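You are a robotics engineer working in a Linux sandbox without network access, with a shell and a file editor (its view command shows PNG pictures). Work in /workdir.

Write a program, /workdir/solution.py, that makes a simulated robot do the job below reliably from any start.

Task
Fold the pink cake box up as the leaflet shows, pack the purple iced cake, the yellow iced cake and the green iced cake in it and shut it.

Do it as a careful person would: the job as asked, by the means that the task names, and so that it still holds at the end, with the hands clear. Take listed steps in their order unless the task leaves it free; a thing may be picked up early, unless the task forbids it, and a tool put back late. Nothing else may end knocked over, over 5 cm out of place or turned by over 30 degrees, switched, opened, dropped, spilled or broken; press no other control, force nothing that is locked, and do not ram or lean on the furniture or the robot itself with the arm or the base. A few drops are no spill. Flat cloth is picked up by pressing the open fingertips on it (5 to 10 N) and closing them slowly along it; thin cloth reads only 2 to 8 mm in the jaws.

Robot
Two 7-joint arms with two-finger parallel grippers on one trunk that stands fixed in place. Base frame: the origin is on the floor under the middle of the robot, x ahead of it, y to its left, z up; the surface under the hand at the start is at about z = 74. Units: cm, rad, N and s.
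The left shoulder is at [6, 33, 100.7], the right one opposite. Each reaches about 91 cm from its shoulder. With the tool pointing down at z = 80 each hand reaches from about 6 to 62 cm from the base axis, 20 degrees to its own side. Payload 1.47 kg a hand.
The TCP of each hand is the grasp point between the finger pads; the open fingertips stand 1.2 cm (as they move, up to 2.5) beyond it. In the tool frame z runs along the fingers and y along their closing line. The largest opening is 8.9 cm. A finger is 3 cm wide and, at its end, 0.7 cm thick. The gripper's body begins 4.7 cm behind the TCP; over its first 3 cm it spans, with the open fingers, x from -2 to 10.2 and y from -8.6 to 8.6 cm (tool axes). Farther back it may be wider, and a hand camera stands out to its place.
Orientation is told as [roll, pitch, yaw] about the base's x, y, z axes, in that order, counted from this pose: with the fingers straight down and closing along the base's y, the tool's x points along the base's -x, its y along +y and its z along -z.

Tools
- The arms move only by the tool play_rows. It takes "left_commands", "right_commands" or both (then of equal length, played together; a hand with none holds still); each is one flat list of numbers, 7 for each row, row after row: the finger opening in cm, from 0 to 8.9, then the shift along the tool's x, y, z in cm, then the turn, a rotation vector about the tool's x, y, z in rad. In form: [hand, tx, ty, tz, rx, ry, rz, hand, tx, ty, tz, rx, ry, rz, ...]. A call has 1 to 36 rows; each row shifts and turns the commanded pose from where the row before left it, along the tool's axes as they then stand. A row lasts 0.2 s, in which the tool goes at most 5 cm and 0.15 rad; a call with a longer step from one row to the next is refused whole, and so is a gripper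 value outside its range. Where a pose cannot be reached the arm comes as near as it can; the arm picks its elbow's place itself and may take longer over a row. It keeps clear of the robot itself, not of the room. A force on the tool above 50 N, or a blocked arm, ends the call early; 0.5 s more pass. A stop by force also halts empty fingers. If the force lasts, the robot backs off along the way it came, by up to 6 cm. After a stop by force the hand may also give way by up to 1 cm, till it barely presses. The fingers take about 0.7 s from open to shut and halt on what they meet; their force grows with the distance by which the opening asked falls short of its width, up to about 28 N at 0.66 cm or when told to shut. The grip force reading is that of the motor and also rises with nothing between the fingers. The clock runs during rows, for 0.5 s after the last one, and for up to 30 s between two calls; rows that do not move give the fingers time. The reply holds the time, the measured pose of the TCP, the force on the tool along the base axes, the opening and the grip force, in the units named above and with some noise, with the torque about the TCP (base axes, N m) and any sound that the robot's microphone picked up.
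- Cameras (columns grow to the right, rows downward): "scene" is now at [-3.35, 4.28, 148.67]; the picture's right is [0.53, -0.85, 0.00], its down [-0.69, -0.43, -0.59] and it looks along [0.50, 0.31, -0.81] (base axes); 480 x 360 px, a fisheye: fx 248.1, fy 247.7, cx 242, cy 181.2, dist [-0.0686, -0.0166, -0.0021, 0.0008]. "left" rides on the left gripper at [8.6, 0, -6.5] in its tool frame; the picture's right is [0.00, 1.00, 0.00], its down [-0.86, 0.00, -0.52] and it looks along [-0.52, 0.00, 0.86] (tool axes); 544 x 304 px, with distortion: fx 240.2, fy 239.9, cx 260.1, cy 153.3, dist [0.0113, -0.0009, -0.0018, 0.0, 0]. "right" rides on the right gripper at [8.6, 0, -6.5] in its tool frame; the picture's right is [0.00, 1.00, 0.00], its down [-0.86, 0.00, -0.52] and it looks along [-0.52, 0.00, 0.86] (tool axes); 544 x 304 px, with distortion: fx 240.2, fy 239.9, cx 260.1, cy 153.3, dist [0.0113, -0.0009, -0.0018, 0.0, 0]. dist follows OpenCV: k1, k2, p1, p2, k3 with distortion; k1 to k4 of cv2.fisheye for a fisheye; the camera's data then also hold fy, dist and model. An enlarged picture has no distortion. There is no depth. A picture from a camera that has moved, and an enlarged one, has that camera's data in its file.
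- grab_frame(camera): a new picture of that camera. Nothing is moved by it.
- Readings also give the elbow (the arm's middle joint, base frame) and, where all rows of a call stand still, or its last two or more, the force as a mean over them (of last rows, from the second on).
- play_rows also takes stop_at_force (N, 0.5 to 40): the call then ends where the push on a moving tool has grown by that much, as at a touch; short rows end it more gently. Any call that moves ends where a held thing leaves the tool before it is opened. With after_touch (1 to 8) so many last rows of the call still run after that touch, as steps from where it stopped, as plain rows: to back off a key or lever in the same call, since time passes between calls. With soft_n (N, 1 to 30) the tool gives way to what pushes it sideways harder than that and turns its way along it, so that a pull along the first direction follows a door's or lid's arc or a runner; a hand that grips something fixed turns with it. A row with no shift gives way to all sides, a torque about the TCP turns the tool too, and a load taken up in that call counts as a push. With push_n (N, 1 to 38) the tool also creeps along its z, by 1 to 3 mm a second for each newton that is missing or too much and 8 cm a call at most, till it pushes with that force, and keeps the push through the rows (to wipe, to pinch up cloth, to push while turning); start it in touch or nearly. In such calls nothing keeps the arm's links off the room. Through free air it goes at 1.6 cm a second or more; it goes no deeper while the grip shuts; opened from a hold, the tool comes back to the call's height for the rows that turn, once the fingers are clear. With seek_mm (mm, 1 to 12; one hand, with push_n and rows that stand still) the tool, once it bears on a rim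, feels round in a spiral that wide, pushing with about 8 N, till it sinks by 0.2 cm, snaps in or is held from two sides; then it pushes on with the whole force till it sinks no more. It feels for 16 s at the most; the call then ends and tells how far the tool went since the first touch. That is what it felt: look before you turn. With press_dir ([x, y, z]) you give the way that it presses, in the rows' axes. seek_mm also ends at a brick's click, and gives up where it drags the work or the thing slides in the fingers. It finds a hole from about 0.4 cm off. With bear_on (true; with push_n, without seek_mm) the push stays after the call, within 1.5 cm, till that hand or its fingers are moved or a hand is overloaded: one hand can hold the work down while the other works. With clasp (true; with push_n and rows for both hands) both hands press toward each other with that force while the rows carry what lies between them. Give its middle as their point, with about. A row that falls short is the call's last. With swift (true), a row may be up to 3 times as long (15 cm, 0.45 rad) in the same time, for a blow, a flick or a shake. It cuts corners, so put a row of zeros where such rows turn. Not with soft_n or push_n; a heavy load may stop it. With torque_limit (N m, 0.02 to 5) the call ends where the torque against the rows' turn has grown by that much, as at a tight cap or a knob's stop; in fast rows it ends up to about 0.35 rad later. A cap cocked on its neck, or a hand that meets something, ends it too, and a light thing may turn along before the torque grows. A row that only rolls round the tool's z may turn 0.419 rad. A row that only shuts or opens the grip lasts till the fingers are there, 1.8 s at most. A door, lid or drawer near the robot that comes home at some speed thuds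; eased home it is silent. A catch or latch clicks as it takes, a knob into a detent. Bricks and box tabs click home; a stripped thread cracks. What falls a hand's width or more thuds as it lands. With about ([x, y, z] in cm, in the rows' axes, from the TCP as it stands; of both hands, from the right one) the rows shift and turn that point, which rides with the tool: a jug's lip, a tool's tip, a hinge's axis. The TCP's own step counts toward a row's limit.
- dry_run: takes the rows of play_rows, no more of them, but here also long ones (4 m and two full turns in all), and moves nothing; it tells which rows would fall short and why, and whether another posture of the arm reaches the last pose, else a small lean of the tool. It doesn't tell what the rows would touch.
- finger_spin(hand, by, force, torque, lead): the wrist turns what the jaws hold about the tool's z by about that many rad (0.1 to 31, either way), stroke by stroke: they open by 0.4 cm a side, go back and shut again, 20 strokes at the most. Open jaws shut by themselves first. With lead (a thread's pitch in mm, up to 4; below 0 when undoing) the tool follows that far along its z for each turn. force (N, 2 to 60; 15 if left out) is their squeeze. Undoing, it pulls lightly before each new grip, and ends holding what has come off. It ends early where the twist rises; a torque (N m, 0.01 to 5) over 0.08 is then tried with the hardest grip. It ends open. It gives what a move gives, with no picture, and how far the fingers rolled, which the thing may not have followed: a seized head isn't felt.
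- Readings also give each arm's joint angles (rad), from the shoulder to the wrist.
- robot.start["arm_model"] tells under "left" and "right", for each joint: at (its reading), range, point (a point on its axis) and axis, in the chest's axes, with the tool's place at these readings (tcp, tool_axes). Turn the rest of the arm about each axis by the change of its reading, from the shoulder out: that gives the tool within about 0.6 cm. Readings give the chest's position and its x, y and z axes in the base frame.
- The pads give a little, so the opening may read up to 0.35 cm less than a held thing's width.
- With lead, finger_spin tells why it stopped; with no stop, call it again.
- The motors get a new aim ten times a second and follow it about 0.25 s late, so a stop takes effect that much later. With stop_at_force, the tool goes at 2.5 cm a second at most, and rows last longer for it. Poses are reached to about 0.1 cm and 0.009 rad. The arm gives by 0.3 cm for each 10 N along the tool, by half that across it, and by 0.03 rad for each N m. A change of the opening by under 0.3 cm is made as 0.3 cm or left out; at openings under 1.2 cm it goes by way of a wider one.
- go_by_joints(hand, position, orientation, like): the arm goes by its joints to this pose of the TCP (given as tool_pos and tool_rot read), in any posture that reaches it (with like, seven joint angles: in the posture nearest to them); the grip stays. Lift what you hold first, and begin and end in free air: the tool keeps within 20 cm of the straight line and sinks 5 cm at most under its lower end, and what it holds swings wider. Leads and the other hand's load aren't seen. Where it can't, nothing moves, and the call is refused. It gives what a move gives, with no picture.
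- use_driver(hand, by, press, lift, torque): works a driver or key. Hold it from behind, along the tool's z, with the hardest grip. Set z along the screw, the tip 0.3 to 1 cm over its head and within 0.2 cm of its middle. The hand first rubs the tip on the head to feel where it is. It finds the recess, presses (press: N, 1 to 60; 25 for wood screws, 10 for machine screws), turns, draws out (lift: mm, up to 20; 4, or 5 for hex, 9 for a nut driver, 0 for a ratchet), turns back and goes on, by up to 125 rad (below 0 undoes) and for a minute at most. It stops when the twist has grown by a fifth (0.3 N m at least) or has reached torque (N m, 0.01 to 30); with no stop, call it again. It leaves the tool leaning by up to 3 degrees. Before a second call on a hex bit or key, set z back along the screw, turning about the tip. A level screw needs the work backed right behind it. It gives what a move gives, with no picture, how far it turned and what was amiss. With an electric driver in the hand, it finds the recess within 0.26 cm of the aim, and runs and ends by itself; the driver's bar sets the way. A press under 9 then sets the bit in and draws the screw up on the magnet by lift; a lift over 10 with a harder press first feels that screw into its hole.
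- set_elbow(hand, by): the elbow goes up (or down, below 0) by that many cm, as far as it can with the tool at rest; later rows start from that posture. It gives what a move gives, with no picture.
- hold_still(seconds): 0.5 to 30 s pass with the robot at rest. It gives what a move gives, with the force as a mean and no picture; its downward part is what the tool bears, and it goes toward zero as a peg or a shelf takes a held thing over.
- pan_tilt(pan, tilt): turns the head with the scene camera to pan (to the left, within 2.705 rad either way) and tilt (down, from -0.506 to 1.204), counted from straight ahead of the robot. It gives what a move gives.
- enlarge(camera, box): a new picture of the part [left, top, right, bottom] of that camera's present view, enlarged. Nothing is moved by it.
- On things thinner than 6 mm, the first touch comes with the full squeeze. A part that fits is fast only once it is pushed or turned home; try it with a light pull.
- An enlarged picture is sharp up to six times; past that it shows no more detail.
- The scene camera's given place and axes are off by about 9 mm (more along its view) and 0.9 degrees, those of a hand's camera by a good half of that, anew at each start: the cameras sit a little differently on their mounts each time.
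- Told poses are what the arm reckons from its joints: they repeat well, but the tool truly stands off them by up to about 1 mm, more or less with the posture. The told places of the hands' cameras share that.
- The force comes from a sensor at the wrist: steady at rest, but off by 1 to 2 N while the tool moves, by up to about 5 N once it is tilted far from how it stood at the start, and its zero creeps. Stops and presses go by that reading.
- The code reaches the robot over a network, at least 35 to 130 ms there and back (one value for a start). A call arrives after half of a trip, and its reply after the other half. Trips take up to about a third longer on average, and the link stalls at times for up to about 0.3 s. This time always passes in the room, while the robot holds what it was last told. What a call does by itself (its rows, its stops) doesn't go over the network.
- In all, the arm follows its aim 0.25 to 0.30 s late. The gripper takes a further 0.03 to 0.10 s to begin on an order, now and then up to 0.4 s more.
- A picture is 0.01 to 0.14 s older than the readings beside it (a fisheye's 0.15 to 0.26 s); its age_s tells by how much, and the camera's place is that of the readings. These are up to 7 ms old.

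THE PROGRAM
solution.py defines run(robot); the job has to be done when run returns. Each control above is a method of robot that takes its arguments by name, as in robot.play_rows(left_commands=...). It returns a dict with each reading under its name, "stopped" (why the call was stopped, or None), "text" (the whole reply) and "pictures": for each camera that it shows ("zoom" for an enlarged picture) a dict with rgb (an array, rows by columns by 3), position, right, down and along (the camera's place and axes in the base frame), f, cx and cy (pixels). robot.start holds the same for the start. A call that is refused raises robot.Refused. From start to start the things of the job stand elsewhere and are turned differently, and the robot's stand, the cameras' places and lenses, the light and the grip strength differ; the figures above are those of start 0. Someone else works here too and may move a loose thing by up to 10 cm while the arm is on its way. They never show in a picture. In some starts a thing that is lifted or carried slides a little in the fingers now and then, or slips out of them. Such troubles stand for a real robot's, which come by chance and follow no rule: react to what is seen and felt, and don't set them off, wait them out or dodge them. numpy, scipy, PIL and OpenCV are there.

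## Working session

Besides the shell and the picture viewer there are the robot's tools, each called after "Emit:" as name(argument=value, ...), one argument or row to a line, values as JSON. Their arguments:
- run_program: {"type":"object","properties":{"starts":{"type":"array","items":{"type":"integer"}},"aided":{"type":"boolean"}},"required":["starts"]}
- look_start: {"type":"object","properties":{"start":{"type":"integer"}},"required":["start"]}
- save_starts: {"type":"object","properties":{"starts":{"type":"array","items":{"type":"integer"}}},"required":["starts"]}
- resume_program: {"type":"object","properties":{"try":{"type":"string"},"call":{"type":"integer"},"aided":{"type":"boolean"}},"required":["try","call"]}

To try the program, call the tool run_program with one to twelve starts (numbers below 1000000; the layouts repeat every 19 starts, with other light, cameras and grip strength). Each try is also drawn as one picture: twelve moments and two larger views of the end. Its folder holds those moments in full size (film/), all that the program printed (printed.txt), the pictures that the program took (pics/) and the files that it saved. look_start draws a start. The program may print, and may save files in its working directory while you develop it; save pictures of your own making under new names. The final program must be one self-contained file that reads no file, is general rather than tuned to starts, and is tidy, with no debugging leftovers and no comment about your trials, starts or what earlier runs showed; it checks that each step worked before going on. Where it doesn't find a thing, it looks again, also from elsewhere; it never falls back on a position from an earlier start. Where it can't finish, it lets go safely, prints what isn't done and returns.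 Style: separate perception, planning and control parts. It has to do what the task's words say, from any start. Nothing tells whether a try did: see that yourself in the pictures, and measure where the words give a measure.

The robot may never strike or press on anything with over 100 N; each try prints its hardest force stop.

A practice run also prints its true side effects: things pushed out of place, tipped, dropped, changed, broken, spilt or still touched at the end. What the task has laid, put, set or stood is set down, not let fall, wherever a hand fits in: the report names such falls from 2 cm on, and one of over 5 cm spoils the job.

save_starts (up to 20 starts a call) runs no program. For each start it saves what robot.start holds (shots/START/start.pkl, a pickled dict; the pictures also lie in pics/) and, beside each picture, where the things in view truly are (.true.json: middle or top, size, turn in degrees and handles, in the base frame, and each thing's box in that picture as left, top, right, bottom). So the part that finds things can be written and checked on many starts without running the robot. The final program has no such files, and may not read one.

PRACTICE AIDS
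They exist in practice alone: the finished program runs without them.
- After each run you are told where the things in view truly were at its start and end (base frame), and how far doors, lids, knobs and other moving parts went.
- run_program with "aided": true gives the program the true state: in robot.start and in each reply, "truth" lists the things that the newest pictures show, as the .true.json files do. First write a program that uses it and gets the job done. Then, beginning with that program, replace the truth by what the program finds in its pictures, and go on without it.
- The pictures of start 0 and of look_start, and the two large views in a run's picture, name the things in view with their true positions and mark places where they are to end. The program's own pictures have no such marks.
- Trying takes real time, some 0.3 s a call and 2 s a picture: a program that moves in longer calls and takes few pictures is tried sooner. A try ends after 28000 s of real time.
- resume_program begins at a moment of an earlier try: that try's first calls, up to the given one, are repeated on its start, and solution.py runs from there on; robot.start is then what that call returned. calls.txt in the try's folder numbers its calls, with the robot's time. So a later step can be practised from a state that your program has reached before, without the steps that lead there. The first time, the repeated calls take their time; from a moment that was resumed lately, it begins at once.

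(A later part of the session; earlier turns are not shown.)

```bash
cd /workdir; cat src/p5.py
```

```text
# ======================================================================================================
# The job
# ======================================================================================================

class Job:
    ATTEMPTS = 6

    def __init__(self, robot):
        self.box = Box(Frame(*AHEAD))
        self.rig = Rig(robot, self.box)
        self.left, self.right = self.rig.hands[LEFT], self.rig.hands[RIGHT]
        self.table = self.goal = self.hold = None
        self.cakes = {}

    def steps(self):
        def folds(*names):
            return [(f'fold the {name}', self.fold, name) for name in names]

        return [('find the blank and the cakes', self.survey),
                ('slide the blank into place', self.place_blank),
                *folds('near side', 'far side', 'far back ear', 'near back ear', 'far front ear', 'near front ear'),
                ('raise the front wall', self.raise_front_wall),
                ('roll the inner wall over the ears', self.roll_inner_wall),
                *folds('near wing', 'far wing', 'flap'),
                ('raise the back wall', self.raise_back_wall),
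                *[(f'pack the {colour} cake', self.pack, colour) for colour in CAKES],
                ('check the packing', self.check_packing),
                ('shut the lid', self.shut_lid)]

    def run(self):
        steps = self.steps()
        while steps and self.persist(*steps[0]):
            steps.pop(0)
        print('Not done: ' + ', '.join(step[0] for step in steps) if steps else 'The box is folded, packed and shut.')

    def persist(self, title, action, *arguments):
        for _ in range(self.ATTEMPTS):
            try:
                action(*arguments)
                return True
            except Trouble as trouble:
                print(f'Could not {title}: {trouble}')
                self.stand_clear()
        return False

    # -------------------------------------------------------------------------------- hands at rest

    def other(self, hand):
        return self.left if hand is self.right else self.right

    def rest(self, hand):
        x, y, z = self.box.frame.to_world(MIDDLE)
        y = min(y + 25, self.rig.wall - 12) if hand is self.left else y - 33
        hand.jump(self.rig.local(vec(np.clip(x - 3, 36, 46), y, z + 18), stance(-180)))

    def pin(self, hold):
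        """Have the box held down in that way; returns the free hand."""
        holder = self.rig.hands[hold.side]
        if self.hold is not hold:
            self.unpin()
            self.rest(self.other(holder))
            holder.jump(Pose(hold.spot + 12 * UP, hold.rot, 0))
            self.locate(self.left, self.right)
            self.hold = hold
            holder.hold_down(hold)
        return self.other(holder)

    def unpin(self):
        if self.hold:
            holder = self.rig.hands[self.hold.side]
            self.rest(self.other(holder))
            self.hold = None
            holder.let_up()

    def stand_clear(self):
        """After trouble: let go of everything and draw both hands back."""
        first = self.other(self.rig.hands[self.hold.side]) if self.hold else self.left
        self.hold = None
        for hand in (first, self.other(first)):
            with suppress(Trouble):
                hand.withdraw()

    # ------------------------------------------------------------------------------------- looking

    def close_up(self):
        return self.rig.zoom(np.concatenate([slab[0] for slab in self.box.slabs().values()]))

    def locate(self, *hands):
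        """Bring the box's frame up to date, from the head camera and these hands' cameras."""
        def fits(reaches):
            for _ in range(3):
                before = self.box.frame
                share, length = fit_box(self.box, pictures, reaches=reaches)
                if self.box.frame.distance(before) < 0.4:
                    break
            return share > (0.4 if self.box.frame.distance(known) < 0.6 else 0.6) and length > 25

        pictures, known = [hand.look() for hand in hands] + [self.close_up()], self.box.frame
        if not fits((1.2, 0.5, 0.3)):
            self.box.frame, _ = search_box(self.rig.look(SCENE), self.box)
            pictures[-1] = self.close_up()
            if not fits((2.5, 1.2, 0.5, 0.3)):
                self.box.frame = known
                raise Trouble('the box is not where it was, and is not to be seen')
        return pictures

    def follow_box(self):
        """Notice if the box has been moved. An arm hides part of it, so small differences do not count."""
        known = self.box.frame
        with suppress(Trouble):
            self.locate(self.right)
        if self.box.frame.distance(known) < 0.7:
            self.box.frame = known

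    def measure(self, name, pictures, lowest, highest):
        angle = measure_crease(self.box, pictures, name, lowest, highest)
        self.box.set_angle(name, angle)
        return angle

    def views(self, hand, *spots):
        """A picture for each (shift in y from the blank's middle, bearing of the camera)."""
        pictures = []
        for shift, bearing in spots:
            target = self.box.frame.to_world(MIDDLE) + (0, shift, 0)
            hand.jump(self.rig.local(*view_pose(target, bearing, 25, hand.arm.shoulder)))
            pictures.append(hand.look())
        return pictures

    def calibrate(self, pictures):
        for picture in pictures:
            learn_cast(picture, self.box)
        share, length = fit_box(self.box, pictures, True, (3.5, 2, 1, 0.5, 0.3))
        if share < 0.75 or length < 150:
            raise Trouble('the pictures of the blank do not agree')

    def see_cake(self, colour, pictures, near, reach):
        """Note where the cake is; ovals that lie in front of the box's panels are print."""
        found = []
        for picture in pictures:
            for cake in find_cakes(picture, colour, near, reach):
                pixel = picture.project(cake.centre + ICING_HIGH * UP)[None, None]
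                if self.in_tray(cake):
                    found += find_cakes(picture, colour, cake.centre, 6, ICING_IN_TRAY) or [cake]
                elif not covered(silhouette(picture, self.box), pixel).any():
                    found.append(cake)
        if found:
            self.cakes[colour] = min(found, key=lambda cake: cake.misfit)
        return bool(found)

    def in_tray(self, cake):
        return bool(np.all(np.abs(self.box.frame.to_local(cake.centre)[:2]) < (HALF_WIDTH - 1.5, HALF_DEPTH - 1.5)))

    def search_cake(self, colour, pictures=()):
        """Look for a cake all over the table: with the head camera first, then with the hands' cameras."""
        middle = self.box.frame.to_world(MIDDLE)
        if self.see_cake(colour, [*pictures, self.rig.look(SCENE)], middle, 48):
            return
        for hand, shift in ((self.left, 25), (self.right, -25), (self.left, 12), (self.right, -10)):
            target = vec(middle[0], min(middle[1] + shift, self.rig.wall - 14), middle[2])
            hand.jump(self.rig.local(*view_pose(target, 0, 29, hand.arm.shoulder)))
            pictures = [hand.look(), self.rig.look(SCENE)]
            self.rest(hand)
            if self.see_cake(colour, pictures, middle, 48):
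                return
        raise Trouble(f'the {colour} cake is not to be seen')

    # ------------------------------------------------------------------------------- getting ready

    def find_blank(self):
        for pan in (0.25, 0.7, -0.2):
            self.rig.call('pan_tilt', pan=pan, tilt=0.95)
            self.rig.wait(0.5)
            picture = self.rig.look(SCENE)
            guess_cast(picture)
            self.box.frame, score = search_box(picture, self.box)
            if score > 0.55:
                fit_box(self.box, [picture], reaches=(2, 1))
                return
            self.right.jump(self.rig.local(AHEAD + (-10, -45, 28), stance(-180)))
        raise Trouble('the blank is not to be seen')

    def survey(self):
        """Find the blank, feel the table's height, calibrate the cameras on the blank and map the table."""
        self.find_blank()
        self.rest(self.right)
        self.left.jump(self.rig.local(self.box.frame.to_world(MIDDLE + 14 * UP), stance(-180), 0))
        self.left.touch(Pose(MIDDLE + 2.5 * UP), 5)
        touched = self.box.frame.to_world(self.left.pose(measured=True).tip)
        self.box.frame.origin[2] = touched[2] - 2 * HALF - 0.05
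        self.left.shift(0, 0, 14)
        pictures = self.views(self.left, (0, 0), (0, -90), (16, -90)) + [self.rig.look(SCENE)]
        pictures += self.views(self.left, (-3, 90))
        self.calibrate(pictures + [self.close_up()])
        if np.any(np.abs(self.box.frame.to_local(touched) - MIDDLE) > (7.5, 19, 1)):
            raise Trouble('the blank has moved')
        self.map_table(pictures)
        self.rest(self.left)
        pictures += self.views(self.right, (-8, 0), (-6, -90)) + [self.rig.look(SCENE)]
        self.rest(self.right)
        pictures += [self.rig.look(SCENE), self.close_up()]
        self.calibrate(pictures)
        for colour in CAKES:
            self.search_cake(colour, pictures)
        self.map_table(pictures)
        self.goal = work_frame(self.table, self.box.frame.origin[2])

    def map_table(self, pictures):
        for colour in CAKES:
            self.see_cake(colour, pictures, self.box.frame.to_world(MIDDLE), 48)
        self.table = Table(pictures, self.box, self.cakes.values())
        self.rig.wall = self.table.wall

    def place_blank(self):
        """Move the cakes out of the way, and slide the blank stroke by stroke to where it is folded."""
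        for _ in range(16):
            self.rest(self.left)
            self.rest(self.right)
            self.locate(self.left, self.right)
            frames = slide_path(self.box.frame, self.goal, self.table)
            pictures = [self.rig.look(SCENE)]
            for colour in CAKES:
                self.see_cake(colour, pictures, self.box.frame.to_world(MIDDLE), 48)
            in_the_way = [colour for colour in CAKES if not out_of_the_way(self.cakes[colour].centre, frames)]
            if in_the_way:
                for colour in in_the_way:
                    hand = self.hand_for(colour)
                    self.take(colour, hand)
                    self.park(colour, hand, frames)
            elif norm(self.box.frame.origin - self.goal.origin) > 1.2 or abs(wrap(self.box.frame.yaw)) > 4:
                self.slide(first_stroke(frames))
            else:
                pictures = self.views(self.left, (0, -90), (0, 90))
                self.rest(self.left)
                pictures += self.views(self.right, (-5, 180), (-5, 0))
                self.rest(self.right)
                return self.calibrate(pictures + [self.close_up()])
        raise Trouble('the blank does not get there')

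    def slide(self, frames):
        """Press on the blank with a fingertip of each hand and take it through these frames."""
        spots = slide_spots(frames, self.rig.wall)
        paths = {hand: slide_poses(frames, spots[side], hand.arm.shoulder) for side, hand in self.rig.hands.items()}
        for hand, (first, *_) in paths.items():
            hand.jump(self.rig.local(first.tip + 10 * UP, first.rot, 0))
        self.locate(self.left, self.right)
        if self.box.frame.distance(frames[0]) > 1.5:
            return
        for hand, path in paths.items():
            hand.touch(self.rig.local(path[0].tip + 1.5 * UP), 1.8)
            height = hand.pose().tip[2] - 0.3
            paths[hand] = [self.rig.local(pose.tip + height * UP, pose.rot) for pose in path]
        self.rig.move({hand: path[:1] for hand, path in paths.items()})
        self.rig.move(paths, stop_at_force=34)
        self.rig.move({hand: [Pose(hand.pose().tip + 7 * UP)] for hand in paths})
        self.box.frame = frames[-1]

    # ---------------------------------------------------------------------------------------- cakes

    def hand_for(self, colour):
        middle = self.box.frame.to_world(MIDDLE)
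        return self.left if self.cakes[colour].centre[1] > middle[1] else self.right

    def surroundings(self, colour, hand):
        others = [cake for other, cake in self.cakes.items() if other != colour]
        return Surroundings(self.table, hand.arm.shoulder, self.box, others)

    def take(self, colour, hand):
        """Look at the cake from just above it, grip it gently and lift it."""
        for _ in range(6):
            expected, around = self.cakes[colour], self.surroundings(colour, hand)
            grasp = around.grasp(expected)
            hand.jump(self.rig.local(*grasp.at(expected.centre + 8.5 * UP)))
            if not self.see_cake(colour, [hand.look()], expected.centre, 15):
                self.rest(hand)
                self.search_cake(colour)
                continue
            cake = self.cakes[colour]
            twist = wrap(cake.yaw - expected.yaw, -90, 180)
            grasp = grasp._replace(yaw=grasp.yaw + twist)
            if norm(cake.centre - expected.centre) > 1.5 or abs(twist) > 20 or not around.allows(grasp, cake):
                continue
            if not self.reach_round(colour, hand, grasp):
                hand.shift(0, 0, 8.5)
                continue
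            hand.move(Pose(gap=grasp.shut), STAY, STAY, STAY)
            hand.grasp = grasp
            hand.shift(0, 0, OVER_WALL if self.in_tray(cake) else CARRY, step=1.5)
            return self.check_held(colour, hand)
        raise Trouble(f'the {colour} cake does not keep still')

    def reach_round(self, colour, hand, grasp):
        """Lower the open fingers round the cake for as long as it is seen in its place."""
        foot = self.cakes[colour].centre
        hand.move(self.rig.local(*grasp.at(foot + 2.5 * UP)), step=2)
        if not shows_cake(hand.look(), colour, foot):
            return False
        hand.come_down(self.rig.local(*grasp.at(foot)), force=2.5)
        return shows_cake(hand.look(), colour, foot)

    def check_held(self, colour, hand):
        if hand.has_dropped() or not shows_cake(hand.look(), colour, self.box.frame.to_world(hand.foot())):
            raise Trouble(f'the {colour} cake is not in the hand')

    def set_down(self, colour, hand, foot):
        """Lower the cake to that place in the box's frame, let go, and see that it stands there."""
        self.check_held(colour, hand)
        hand.come_down(Pose(foot + (hand.grasp.height + 1) * UP), force=4)
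        grasp, hand.grasp = hand.grasp, None
        hand.move(Pose(foot + (grasp.height - 0.1) * UP), STAY, step=0.6)
        hand.move(Pose(gap=grasp.shut + 1.6), STAY, STAY, Pose(foot + 9 * UP))
        self.cakes[colour] = self.cakes[colour]._replace(centre=self.box.frame.to_world(foot * (1, 1, 0)))
        if not shows_cake(hand.look(), colour, self.box.frame.to_world(foot)):
            raise Trouble(f'the {colour} cake is not where it was put')

    def park(self, colour, hand, frames):
        """Set the held cake down out of the way."""
        spot = self.surroundings(colour, hand).parking_spot(self.cakes[colour], hand.grasp, frames)
        foot = self.box.frame.to_local(spot)
        hand.carry(foot + hand.foot()[2] * UP)
        self.set_down(colour, hand, foot)

    def pack(self, colour):
        for hand in (self.left, self.right):
            self.rest(hand)
        self.locate(self.right)
        self.search_cake(colour)
        hand, slot, cake = self.hand_for(colour), SLOTS[CAKES.index(colour)], self.cakes[colour]
        askew = abs(wrap(cake.yaw - self.box.frame.yaw - 90, -90, 180))
        if np.all(np.abs(self.box.frame.to_local(cake.centre) - slot) < (0.4, 1.5, 1)) and askew < 12:
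            return
        self.take(colour, hand)
        if not hand.grasp.fits_tray:
            self.park(colour, hand, [self.box.frame])
            self.take(colour, hand)
        if not hand.grasp.fits_tray:
            raise Trouble('there is no room to take it by its ends')
        route = route_to_slot(hand.foot(), slot, hand.side)
        hand.carry(*route[:2])
        hand.jump(hand.pose()._replace(rot=stance(-180)))
        hand.carry(route[2])
        self.follow_box()
        hand.carry(*crossing_wall(hand.foot(), slot), rot=stance(-180))
        self.set_down(colour, hand, slot)
        hand.move(*[Pose(point * (1, 1, 0) + 12 * UP) for point in (slot, *route[:0:-1])])

    def check_packing(self):
        self.rest(self.left)
        self.right.jump(Pose(vec(0, -8, 12), stance(-180)))
        picture, _ = self.locate(self.right)
        for colour, slot in zip(CAKES, SLOTS):
            if not shows_cake(picture, colour, self.box.frame.to_world(slot)):
                self.pack(colour)

    # -------------------------------------------------------------------------------------- folding

    def fold(self, name):
        """Fold a side, ear, wing or the flap; bend it further if it springs back too far."""
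        fold, is_ear = FOLDS[name], name.endswith('ear')
        hand, bend = self.pin(fold.hold), fold.bend
        for _ in range(2):
            (self.sweep_ear if is_ear else self.bend_over)(hand, name, fold._replace(bend=bend))
            self.box.set_angle(name, 0.58 * bend)
            angle = self.check_fold(hand, name)
            if angle >= fold.least:
                return
            bend += 6
        raise Trouble(f'it stands at {angle:.0f} degrees')

    def check_fold(self, hand, name):
        ears = [ear for ear, panel in PANELS.items() if panel.parent == name]
        for ear in ears:
            self.box.set_angle(ear, -20)
        pictures = self.locate(hand)
        angle = self.measure(name, pictures, -60 if name.endswith('ear') else 0, 106)
        for ear in ears:
            self.measure(ear, pictures, -60, 30)
        return angle

    def prise(self, hand, lever, start, push, stages, back):
        """Raise a panel that lies flat or nearly, by the pad's friction on its edge, and let it sink back."""
        length, rise = lever.length, lever.length * sin(start)
        edge = length * cos(start) - 0.18 * rise
        idle = hand.touch(lever.at(length + 0.7, 0.7), 1.3, force=2)
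        ground = lever.ground = lever.place(hand.pose(measured=True))[1] - 0.05

        def felt(a):
            return (hand.force() - idle) @ (lever.outward * cos(a) + UP * sin(a))

        hand.move(lever.at(length + 0.7, ground), lever.at(edge - 0.6, ground), step=0.4)
        hand.move(lever.at(edge - 0.6 - np.clip((push - 2 - felt(start)) / 16, 0, 0.5), ground), step=0.4)
        lever.hinge = lever.hinge + lever.outward * np.clip(lever.place(hand.pose(True))[0] + 0.15 - edge, -0.4, 0.4)
        radius, angle = length + lever.place(hand.pose())[0] - edge, start

        def on_arc(r, a):
            return lever.at(r * cos(a) - 0.18 * rise, ground + r * sin(a) - rise + 0.02 * np.clip(a - start, 0, 12))

        for stage in (stage for stage in stages if stage > start):
            if felt(angle) < 2:
                raise Trouble('the edge slipped off the pad')
            radius -= np.clip((push - felt(angle)) / 16, -0.4, 0.4)
            hand.move(*[on_arc(radius, a) for a in np.linspace(angle, stage, 4)])
            angle = stage
        sinking = [on_arc(radius + (length - 0.1 - radius) * t ** 3, angle + (max(back, start) - angle) * t)
                   for t in np.linspace(0.1, 1, 10)]
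        hand.move(*sinking, lever.at(length + 0.7, max(length * sin(back) - rise, ground + 0.15)),
                  lever.at(length + 0.7, ground + 0.15), step=0.6)

    def reach_for(self, hand, lever, name):
        """Bring the hand over a panel's edge and look; returns the angle at which the panel stands."""
        hand.jump(lever.at(lever.length + 0.7, 10))
        pictures = self.locate(hand)
        if name not in self.box.loose:
            self.box.set_angle(name, 0)
            return 0
        return self.measure(name, pictures, 0, 120)

    def bend_over(self, hand, name, fold):
        lever = Lever(name, fold.yaw)
        length, start = lever.length, self.reach_for(hand, lever, name)
        if start < 22:
            self.prise(hand, lever, start, 9 if name == 'flap' else 11, (6, 16, 30, 45, 60), 30)
        else:
            hand.move(lever.at(length + 0.7, 0.5))
        aim = fold.bend + 4
        hand.move(*[lever.under_edge(a) for a in range(20, 81, 10)],
                  *[lever.on_face(a) for a in np.linspace(90, aim, 8)], step=0.8)
        for _ in range(5):
            out, up = lever.place(hand.pose(measured=True))
            lacking = fold.bend - wrap(heading(out, up - HALF), -90) - 0.5
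            if lacking < 1.5 or norm(hand.force()) > 25:
                break
            aim += min(8, 1.3 * lacking)
            hand.move(lever.on_face(aim), step=0.3)
        self.rig.wait(fold.dwell)
        sprung = 0.6 * fold.bend
        hand.move(*[lever.on_face(a) for a in np.linspace(aim, sprung, 7)],
                  *[lever.at(length * cos(sprung) + 0.4, up) for up in (length + 0.3, 10)], step=0.8)

    def sweep_ear(self, hand, name, fold):
        def at(angle, gap=0, up=0):
            return ear_pose(name, fold.yaw, angle, gap, up)

        start = min(-35, self.box.angles[name] - 12)
        hand.jump(at(start, 0.6, 9))
        self.locate(hand)
        hand.move(at(start, 0.6))
        hand.move(*[at(a) for a in np.linspace(start, fold.bend, 14)], step=1.2)
        self.rig.wait(fold.dwell)
        hand.move(*[at(a) for a in np.linspace(fold.bend, 80, 6)], at(80, up=9), step=1.5)

    def raise_front_wall(self):
        """Stand the front wall up with the inner wall on top of it; it springs back half way."""
        hand, lever = self.pin(FLOOR_BACK), Lever('front wall', -180, 9.15)
        start = self.reach_for(hand, lever, 'front wall')
        if start < 6:
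            self.prise(hand, lever, start, 8.5, (4, 12, 22), 5)
        else:
            hand.move(lever.at(lever.length + 0.7, 0.5))
        ways = [lever.under_edge(a, np.interp(a, (40, 61), (0.3, 1)), np.interp(a, (30, 50), (0.55, 0)))
                for a in range(2, 81, 6)] + [lever.on_face(86), lever.on_face(92)]
        hand.move(*ways, STAY, STAY, step=0.8)
        hand.move(*ways[:7:-1], lever.at(6.9, 6.5), lever.at(6.9, 12), step=1)
        self.box.set_angle('front wall', 43)
        angle = self.measure('front wall', self.locate(hand), 0, 100)
        if angle < 30:
            raise Trouble(f'it stands at {angle:.0f} degrees')

    def square_sides(self, hand):
        """Nudge both sides upright, so that their ears lie low enough for the inner wall to pass."""
        for sign in (1, -1):
            above, beside, against = [Pose(vec(sign * x, -3, z), stance(-270), 0)
                                      for x, z in ((10.9, 11), (10.9, 3.95), (9.05, 3.95))]
            hand.jump(above)
            hand.move(beside)
            hand.move(against, *[STAY] * 5, beside, step=0.6)
            hand.move(above)

    def squeeze_wall(self, hand):
        """Close the jaws on the rolled wall, lifting so that its tabs slide over the floor; regrip if they stall."""
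        for _ in range(4):
            hand.move(squeeze(2.8, 1.3), STAY, squeeze(2.2, 1.3), STAY, STAY, squeeze(1.6, 1.7), STAY, STAY, step=0.4)
            for height in (2.1, 2.3, 2.5, 2.7):
                hand.move(squeeze(0.9, height)._replace(gap=0), *[STAY] * 5, step=0.4)
                if hand.read('grip_width') < 1.02:
                    return
            hand.move(Pose(gap=2.8), STAY, STAY, STAY, squeeze(2.8, 2.4), step=0.4)

    def roll_inner_wall(self):
        """Tip the inner wall over the ears, straddle the wall and squeeze until the tabs click into the floor."""
        hand = self.pin(FLOOR_BACK)
        self.square_sides(hand)
        above, *approach = pushing_over()
        if 'inner wall' in self.box.loose:
            hand.jump(regaining_wall()[0], may_flip=False)
            if is_rolled(self.box, self.locate(hand)):
                above, *approach = regaining_wall()
        hand.jump(above, may_flip=False)
        self.locate(hand)
        hand.move(approach[0])
        hand.move(*approach[1:5], step=0.6)
        self.box.set_angle('wall top', 45)
        self.box.set_angle('inner wall', 55)
        for way in approach[5:] + [straddle(89, 130, 2.55, 2.9), straddle(89, 145, 2.46, 2.8)]:
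            hand.move(way, step=0.4, swing=0.06)
            if norm(hand.force()) > 27:
                raise Trouble('the wall jams')
        self.squeeze_wall(hand)
        for force in (27, 36):
            if self.rig.clicks < 2:
                hand.move(*[STAY] * 8, push_n=force)
        hand.shift(0, 0, 1, step=0.5)
        hand.move(Pose(gap=3), STAY, squeeze(3, 11), step=1)
        if self.rig.clicks < 2:
            raise Trouble('the tabs did not click home')
        for name, angle in TRAY.items():
            self.box.set_angle(name, angle, loose=False)

    def raise_back_wall(self):
        """With the tray held by its front wall, lift the lid by its flap and push the back wall upright."""
        self.unpin()
        left, right = self.left, self.right
        right.jump(Pose(vec(0, -6.33, 12), stance(-180), 3))
        left.jump(Pose(vec(0, 24, 12), stance(-180), 3.6))
        self.locate(left, right)
        right.move(Pose(vec(0, -6.33, 12)), Pose(vec(0, -6.33, 2)), Pose(gap=0.9), Pose(gap=0), STAY, STAY)
        left.move(Pose(vec(0, 24, 12)), Pose(vec(0, 24, 1.6)))
        left.move(Pose(vec(0, 23.25, 1.6), gap=0), STAY, STAY, STAY, step=0.3)
        lifted = [lifting_flap(angle) for angle in range(0, 49, 6)]
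        left.move(*lifted, *lifted[:1:-1], step=1.5)
        tip = left.pose().tip
        left.move(Pose(tip + (0, 0.4, 0), gap=3.6), STAY, Pose(tip + (0, 0.5, 5)))
        left.move(Pose(vec(0, 26.5, 11), stance(-180, 15, 90), 0), Pose(vec(0, 26.5, 2.5), stance(-180, 20, 90)),
                  Pose(vec(0, 24, 0.9), stance(-180, 28, 90)))
        pushes = [pushing_lid(wall, wall / 8) for wall in range(10, 91, 5)]
        left.move(*pushes, pushing_lid(90, 15), pushing_lid(90, 20), step=1.2)
        self.rig.wait(8)
        left.move(*pushes[:6:-1], Pose(vec(0, 22, 13), stance(-180, 30, 90)), Pose(vec(0, 26, 20), stance(-180)),
                  step=1.2)
        right.move(Pose(gap=3), STAY, Pose(vec(0, -6.33, 12)))
        self.box.set_angle('back wall', 46)
        self.box.set_angle('lid', 6)
        angle = self.measure('back wall', self.locate(right), 0, 100)
        if angle < 30:
            raise Trouble(f'it stands at {angle:.0f} degrees')

    def swing_lid(self):
        """With the tray held down by its front wall, push the lid over until its flap hangs above that wall."""
        left, right = self.left, self.right
        self.rest(left)
        right.jump(Pose(vec(0, -8, 12), stance(-180)))
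        self.locate(right)
        wall_top = vec(0, -6.15, WALL + 2 * HALF + 0.57)
        right.jump(Pose(wall_top + (0, -2, 8), stance(-180, 62, -90), 0))
        right.touch(Pose(wall_top + 0.6 * UP), 1.5)
        right.press(8, -0.3 * UP)
        stroke = swinging_lid(bent=self.box.angles['lid'] > 20)
        self.box.set_angle('lid', 40)
        left.move(Pose(vec(0, 26, 18), gap=0), Pose(vec(0, 23, 13), stance(-180, 30, 90)), step=1.5)
        if left.move(*stroke, step=1.5, stop_at_force=18):
            raise Trouble('the lid catches')
        tip = right.pose().tip
        right.move(Pose(tip + (0, 0, 0.6)), Pose(tip + (0, -0.5, 1.1)), Pose(tip + (0, -3.5, 1.1)), step=0.4)
        right.update_aim(True)

    def tuck_flap(self, deeper):
        """Guide the flap in behind the inner wall while the lid comes down, and press the lid home.
        Returns whether that went without a jam."""
        left, right = self.left, self.right
        right.move(guiding_flap(60, 60, 2.4, 1.2), step=1)
        right.move(*[guiding_flap(60, *at) for at in ((62, 2.9), (80, 2.7), (95, 2.5), (108, 2.4, -deeper))], step=0.6)
        stages = [*np.linspace((60, 108, 2.4, -deeper), (77, 118, 1.3, -deeper), 8), (79, 113, 0.95), (81, 106, 0.6)]
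        self.rig.move({left: [pushing_lid(90, stage[0], 6.7) for stage in stages],
                       right: [guiding_flap(*stage) for stage in stages]})
        tip = right.pose().tip
        right.move(Pose(tip + (0, -3, 1)), Pose(tip + (0, -6, 6)), step=1.5)
        for lid in (85, 89, 92):
            if norm(left.force()) > 12:
                break
            left.move(pushing_lid(90, lid, 6.7), step=0.4)
        else:
            return True
        left.move(pushing_lid(90, 60, 6.7), step=0.6)
        return False

    def shut_lid(self):
        left, right = self.left, self.right
        self.swing_lid()
        if not any(self.tuck_flap(deeper) for deeper in (0, 0.3, 0.5)):
            raise Trouble('the lid jams')
        self.rig.wait(3)
        left.shift(0, 3, 8, step=1)
        self.rest(left)
        right.jump(Pose(vec(0, -14, 16), stance(-180)))
        self.rig.wait(3)
        for name, angle in SHUT.items():
            self.box.set_angle(name, angle)
        angle = self.measure('lid', self.locate(right), 30, 100)
        if angle < 84:
            raise Trouble(f'it stands at {angle:.0f} degrees')
        self.rest(right)


def run(robot):
    Job(robot).run()
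```

View /workdir/runs/091_start1051/film.png

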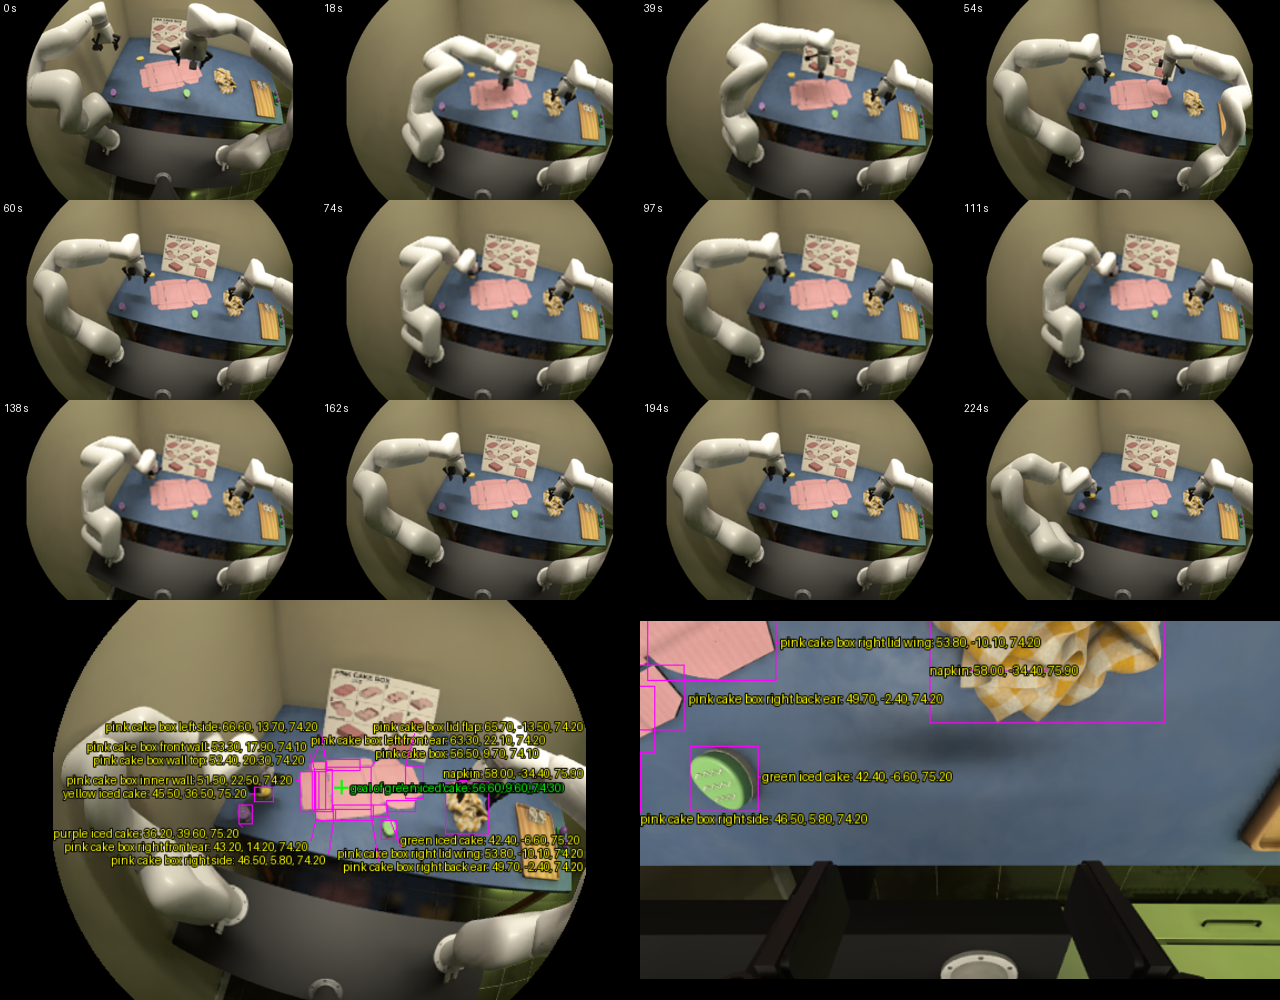

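```bash
cd /workdir; cat src/p4.py; grep -n "class Table" -A 95 src/p2.py
```

```text
# ======================================================================================================
# Control
# ======================================================================================================

def false_alarm(stopped, hands):
    """Whether a move was stopped only because the fingers came off the card, or a cake shifted in them."""
    return 'held thing left' in stopped and not any(hand.has_dropped() for hand in hands)


class Rig:
    """The robot, with poses and forces told in the box's frame."""

    def __init__(self, robot, box):
        self.robot, self.box, self.readings = robot, box, robot.start
        self.clicks, self.wall = 0, np.inf
        self.cameras = {name: Camera(name) for name in (LEFT, RIGHT, SCENE)}
        self.hands = {side: Hand(self, side) for side in (LEFT, RIGHT)}
        self.overview = None

    @property
    def frame(self):
        return self.box.frame

    def local(self, tip, rot=None, gap=None):
        """A pose that is given in the world."""
        return Pose(self.frame.to_local(tip), None if rot is None else self.frame.rot.T @ rot, gap)

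    def call(self, control, **arguments):
        try:
            reply = getattr(self.robot, control)(**arguments)
        except self.robot.Refused as refusal:
            raise Trouble(f'{control} was refused: {refusal}') from None
        if 'left_tool_pos' in reply:
            self.readings = reply
        self.clicks += ''.join(re.findall(r'heard:.*', reply.get('text', ''))).count('click')
        return reply

    def wait(self, seconds):
        self.call('hold_still', seconds=seconds)

    def look(self, name):
        picture = Picture(self.call('grab_frame', camera=name)['pictures'][name], self.cameras[name])
        if name == SCENE:
            self.overview = picture
        return picture

    def zoom(self, points):
        """An enlarged picture from the head camera that holds these points of the world."""
        pixels, size = self.overview.project(points), vec(*self.overview.rgb.shape[1::-1])
        half = size / 2 * min(1, ((np.ptp(pixels, axis=0) + 24) / size).max())
        middle = np.clip((pixels.min(0) + pixels.max(0)) / 2, half, size - half)
        reply = self.call('enlarge', camera=SCENE, box=[*(middle - half).tolist(), *(middle + half).tolist()])
        return Picture(reply['pictures']['zoom'], self.cameras[SCENE])

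    def move(self, ways, step=4.0, swing=0.13, **options):
        """Take each hand through its way points. Returns True if that ended early at a touch."""
        paths = {hand: trace(hand.pose(), poses, step, swing) for hand, poses in ways.items()}
        count, done, restarts = max(map(len, paths.values())), 0, 0
        while done < count:
            rows = range(done, min(count, done + 36))
            commands = {hand.side + '_commands': hand.rows([path[min(i, len(path) - 1)] for i in rows])
                        for hand, path in paths.items()}
            stopped = self.call('play_rows', **commands, **options)['stopped']
            for hand in paths:
                hand.update_aim(bool(stopped) or 'push_n' in options)
            if not stopped:
                done = rows.stop
            elif 'as much as was asked' in stopped:
                return True
            elif restarts < 5 and false_alarm(stopped, paths):
                restarts += 1
                done += int(re.search(r'row (\d+)', stopped).group(1)) - 1
            else:
                raise Trouble(stopped)
        return False


class Hand:
    def __init__(self, rig, side):
        self.rig, self.side, self.arm = rig, side, Arm(rig.readings, side)
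        self.aim, self.gap = self.tool(), min(8.9, self.read('grip_width'))
        self.grasp, self.strain = None, np.zeros(3)

    def read(self, name):
        return self.rig.readings[f'{self.side}_{name}']

    def tool(self):
        rot = Rotation.from_euler('xyz', self.read('tool_rot')).as_matrix()
        return vec(*self.read('tool_pos')), rot @ POINTING_DOWN

    def force(self):
        return self.read('contact_force') @ self.rig.frame.rot

    def pose(self, measured=False):
        (tcp, rot), gap = (self.tool(), self.read('grip_width')) if measured else (self.aim, self.gap)
        return Pose(self.rig.frame.to_local(tcp + tip_length(gap) * rot[:, 2]), self.rig.frame.rot.T @ rot, gap)

    def tool_at(self, pose):
        frame = self.rig.frame
        tip, rot, gap = within_reach(Pose(frame.to_world(pose.tip), frame.rot @ pose.rot, pose.gap), self.arm.shoulder)
        return tip - tip_length(gap) * rot[:, 2], rot

    def rows(self, path):
        """The commands that take the aim along a path."""
        commands = []
        for pose in path:
            (tcp, rot), self.aim = self.aim, self.tool_at(pose)
            self.gap = float(np.clip(pose.gap, 0, 8.9))
            commands += [self.gap, *((self.aim[0] - tcp) @ rot), *Rotation.from_matrix(rot.T @ self.aim[1]).as_rotvec()]
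        return [float(number) for number in commands]

    def update_aim(self, lost):
        """After a stop, a press or a row that fell short, the robot goes on from where the tool is."""
        tcp, rot = self.tool()
        astray = norm(tcp - self.aim[0]) > 0.5 or Rotation.from_matrix(rot.T @ self.aim[1]).magnitude() > 0.04
        if lost or (astray and norm(self.force()) < 2.5):
            self.aim = tcp, rot

    def move(self, *ways, **options):
        return self.rig.move({self: ways}, **options)

    def shift(self, *offset, **options):
        self.move(Pose(self.pose().tip + offset), **options)

    def jump(self, pose, may_flip=True):
        """Go to a pose through free air, and over the lid if that stands in the way."""
        if pose.gap is not None and abs(pose.gap - self.gap) > 0.2:
            self.move(Pose(gap=pose.gap))
        start = self.pose().tip
        height = passing_height(self.rig.box, start, pose.tip)
        if height > start[2]:
            self.shift(0, 0, height - start[2])
        self.swing(pose._replace(tip=vec(*pose.tip[:2], max(height, pose.tip[2]))), may_flip)
        if height > pose.tip[2]:
            self.move(pose)

    def swing(self, pose, may_flip):
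        """Go to a pose by the joints, in a well-chosen posture. A flipped wrist cannot be stood upright."""
        tcp, rot = self.tool_at(pose._replace(gap=self.gap))
        if norm(tcp - self.aim[0]) < 1 and np.allclose(rot, self.aim[1], atol=0.05):
            self.move(pose)
            return
        joints = self.arm.posture(tcp, rot, self.read('joint angles'), self.rig.wall, may_flip)
        if joints is None:
            raise Trouble(f'the {self.side} hand does not reach')
        orientation = Rotation.from_matrix(rot @ POINTING_DOWN).as_euler('xyz')
        for _ in range(3):
            stopped = self.rig.call('go_by_joints', hand=self.side, position=tcp.tolist(),
                                    orientation=orientation.tolist(), like=joints.tolist())['stopped']
            self.aim = tcp, rot
            self.update_aim(bool(stopped))
            if not stopped:
                return
            if not false_alarm(stopped, [self]):
                break
        raise Trouble(stopped)

    def come_down(self, *ways, force=6):
        if self.move(*ways, step=0.5, stop_at_force=force):
            raise Trouble(f'the {self.side} hand came down on something')

    def touch(self, pose, depth, force=3):
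        """From a pose, go down until the fingers touch. Returns the force read before the touch."""
        self.come_down(pose, STAY, STAY)
        idle = self.force()
        if not self.move(Pose(pose.tip - depth * UP), step=0.2, stop_at_force=force):
            raise Trouble(f'the {self.side} hand touched nothing')
        return idle

    def press(self, force, shift=(0, 0, 0)):
        """Press straight down, and keep on pressing until this hand moves again."""
        pose = self.pose()
        self.move(Pose(pose.tip + shift), STAY, STAY, STAY, step=0.3, push_n=force, bear_on=True,
                  press_dir=(-UP @ pose.rot).tolist())

    def hold_down(self, hold):
        """Pin the box, and trim the sideways force so that it stays put when the other hand pushes."""
        force = holding_force(self.rig.frame.to_world(hold.spot), self.arm.shoulder)
        self.jump(Pose(hold.spot + 12 * UP, hold.rot, 0))
        idle = self.touch(Pose(hold.spot + 1.5 * UP), 1.5)
        self.press(12)
        felt = self.force() - idle
        excess = felt[:2] * force / max(felt[2], 8) - hold.pull
        for _ in range(3):
            shift = vec(*excess, 0) / 16
            self.strain += shift
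            self.press(force, shift)
            excess = (self.force() - idle)[:2] - hold.pull
            if norm(excess) < 2:
                break

    def let_up(self):
        """Come off what the hand presses on without dragging it."""
        relaxed, self.strain = self.pose().tip - self.strain, np.zeros(3)
        self.move(Pose(relaxed + 1.4 * UP), Pose(relaxed + 4 * UP), step=0.7)
        self.update_aim(True)
        self.shift(*(5 * UP - 5 * self.pose().rot[:, 2]))

    def squeezes(self):
        """Whether the fingers feel something between them. So light a grip takes several readings."""
        forces = [self.read('gripper_force')]
        for _ in range(2):
            self.rig.wait(0.5)
            forces.append(self.read('gripper_force'))
        return np.mean(forces) > 0.35

    def has_dropped(self):
        return bool(self.grasp) and not self.squeezes()

    def foot(self):
        """Where the foot of the carried cake is."""
        return self.pose().tip - self.grasp.height * UP

    def carry(self, *feet, rot=None):
        self.move(*[Pose(foot + self.grasp.height * UP, rot) for foot in feet], step=2.5)

    def withdraw(self):
        """Set down what the hand carries, let go, and back out along the fingers."""
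        grasp, self.grasp = self.grasp, None
        if grasp and self.squeezes():
            self.move(Pose(self.pose().tip * (1, 1, 0) + grasp.height * UP), step=0.3, stop_at_force=3)
        if grasp or (self.read('gripper_force') > 5 and self.read('grip_width') > 0.2):
            self.move(Pose(gap=min(8.9, self.read('grip_width') + 2)), STAY, STAY)
        if self.pose().tip[2] < 12:
            self.let_up()

    def look(self):
        self.rig.wait(0.5)
        return self.rig.look(self.side)
335:class Table:
336-    """The free table top as the pictures show it, and how far it reaches to each side of the blank."""
337-    CELL = 0.25
338-
339-    def __init__(self, pictures, box, cakes):
340-        middle = box.frame.to_world(MIDDLE)
341-        self.grid = grid = plan_view(middle, 60, 70, self.CELL)
342-        free = np.zeros(grid.shape[:2], np.uint8)
343-        for slab in box.slabs().values():
344-            fill(free, (slab - grid[0, 0])[..., :2] / self.CELL, 1)
345-        free = cv2.dilate(free, np.ones((9, 9))) > 0
346-        for cake in cakes:
347-            free |= norm(grid - cake.centre) < 5
348-        for picture in pictures:
349-            rgb = picture.colours_at(grid)
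350-            table = is_table(rgb)
351-            if table.any():
352-                free |= table & (rgb[..., 2] > 0.55 * np.percentile(rgb[table, 2], 70))
353-        blocked = cv2.morphologyEx((~free).astype(np.uint8), cv2.MORPH_OPEN, np.ones((5, 5)))
354-        self.room = cv2.distanceTransform(1 - blocked, cv2.DIST_L2, 5) * self.CELL
355-        x, y = grid[0, :, 0], grid[:, 0, 1]
356-        self.front, self.far = self._run(x, middle[0], blocked[np.abs(y - middle[1]) < 12].sum(0))
357-        self.right, self.left = self._run(y, middle[1], blocked[:, (x > self.front + 3) & (x < self.far - 3)].sum(1))
358-        self.wall = self.left + 1
359-
360-    def _run(self, places, start, blocked):
361-        ends = places[blocked * self.CELL > 3]
362-        return ends[ends < start].max(initial=places[0]), ends[ends > start].min(initial=places[-1])
363-
364-    def free_spots(self, radius):
365-        return self.grid[::4, ::4][self.room[::4, ::4] > radius]
```

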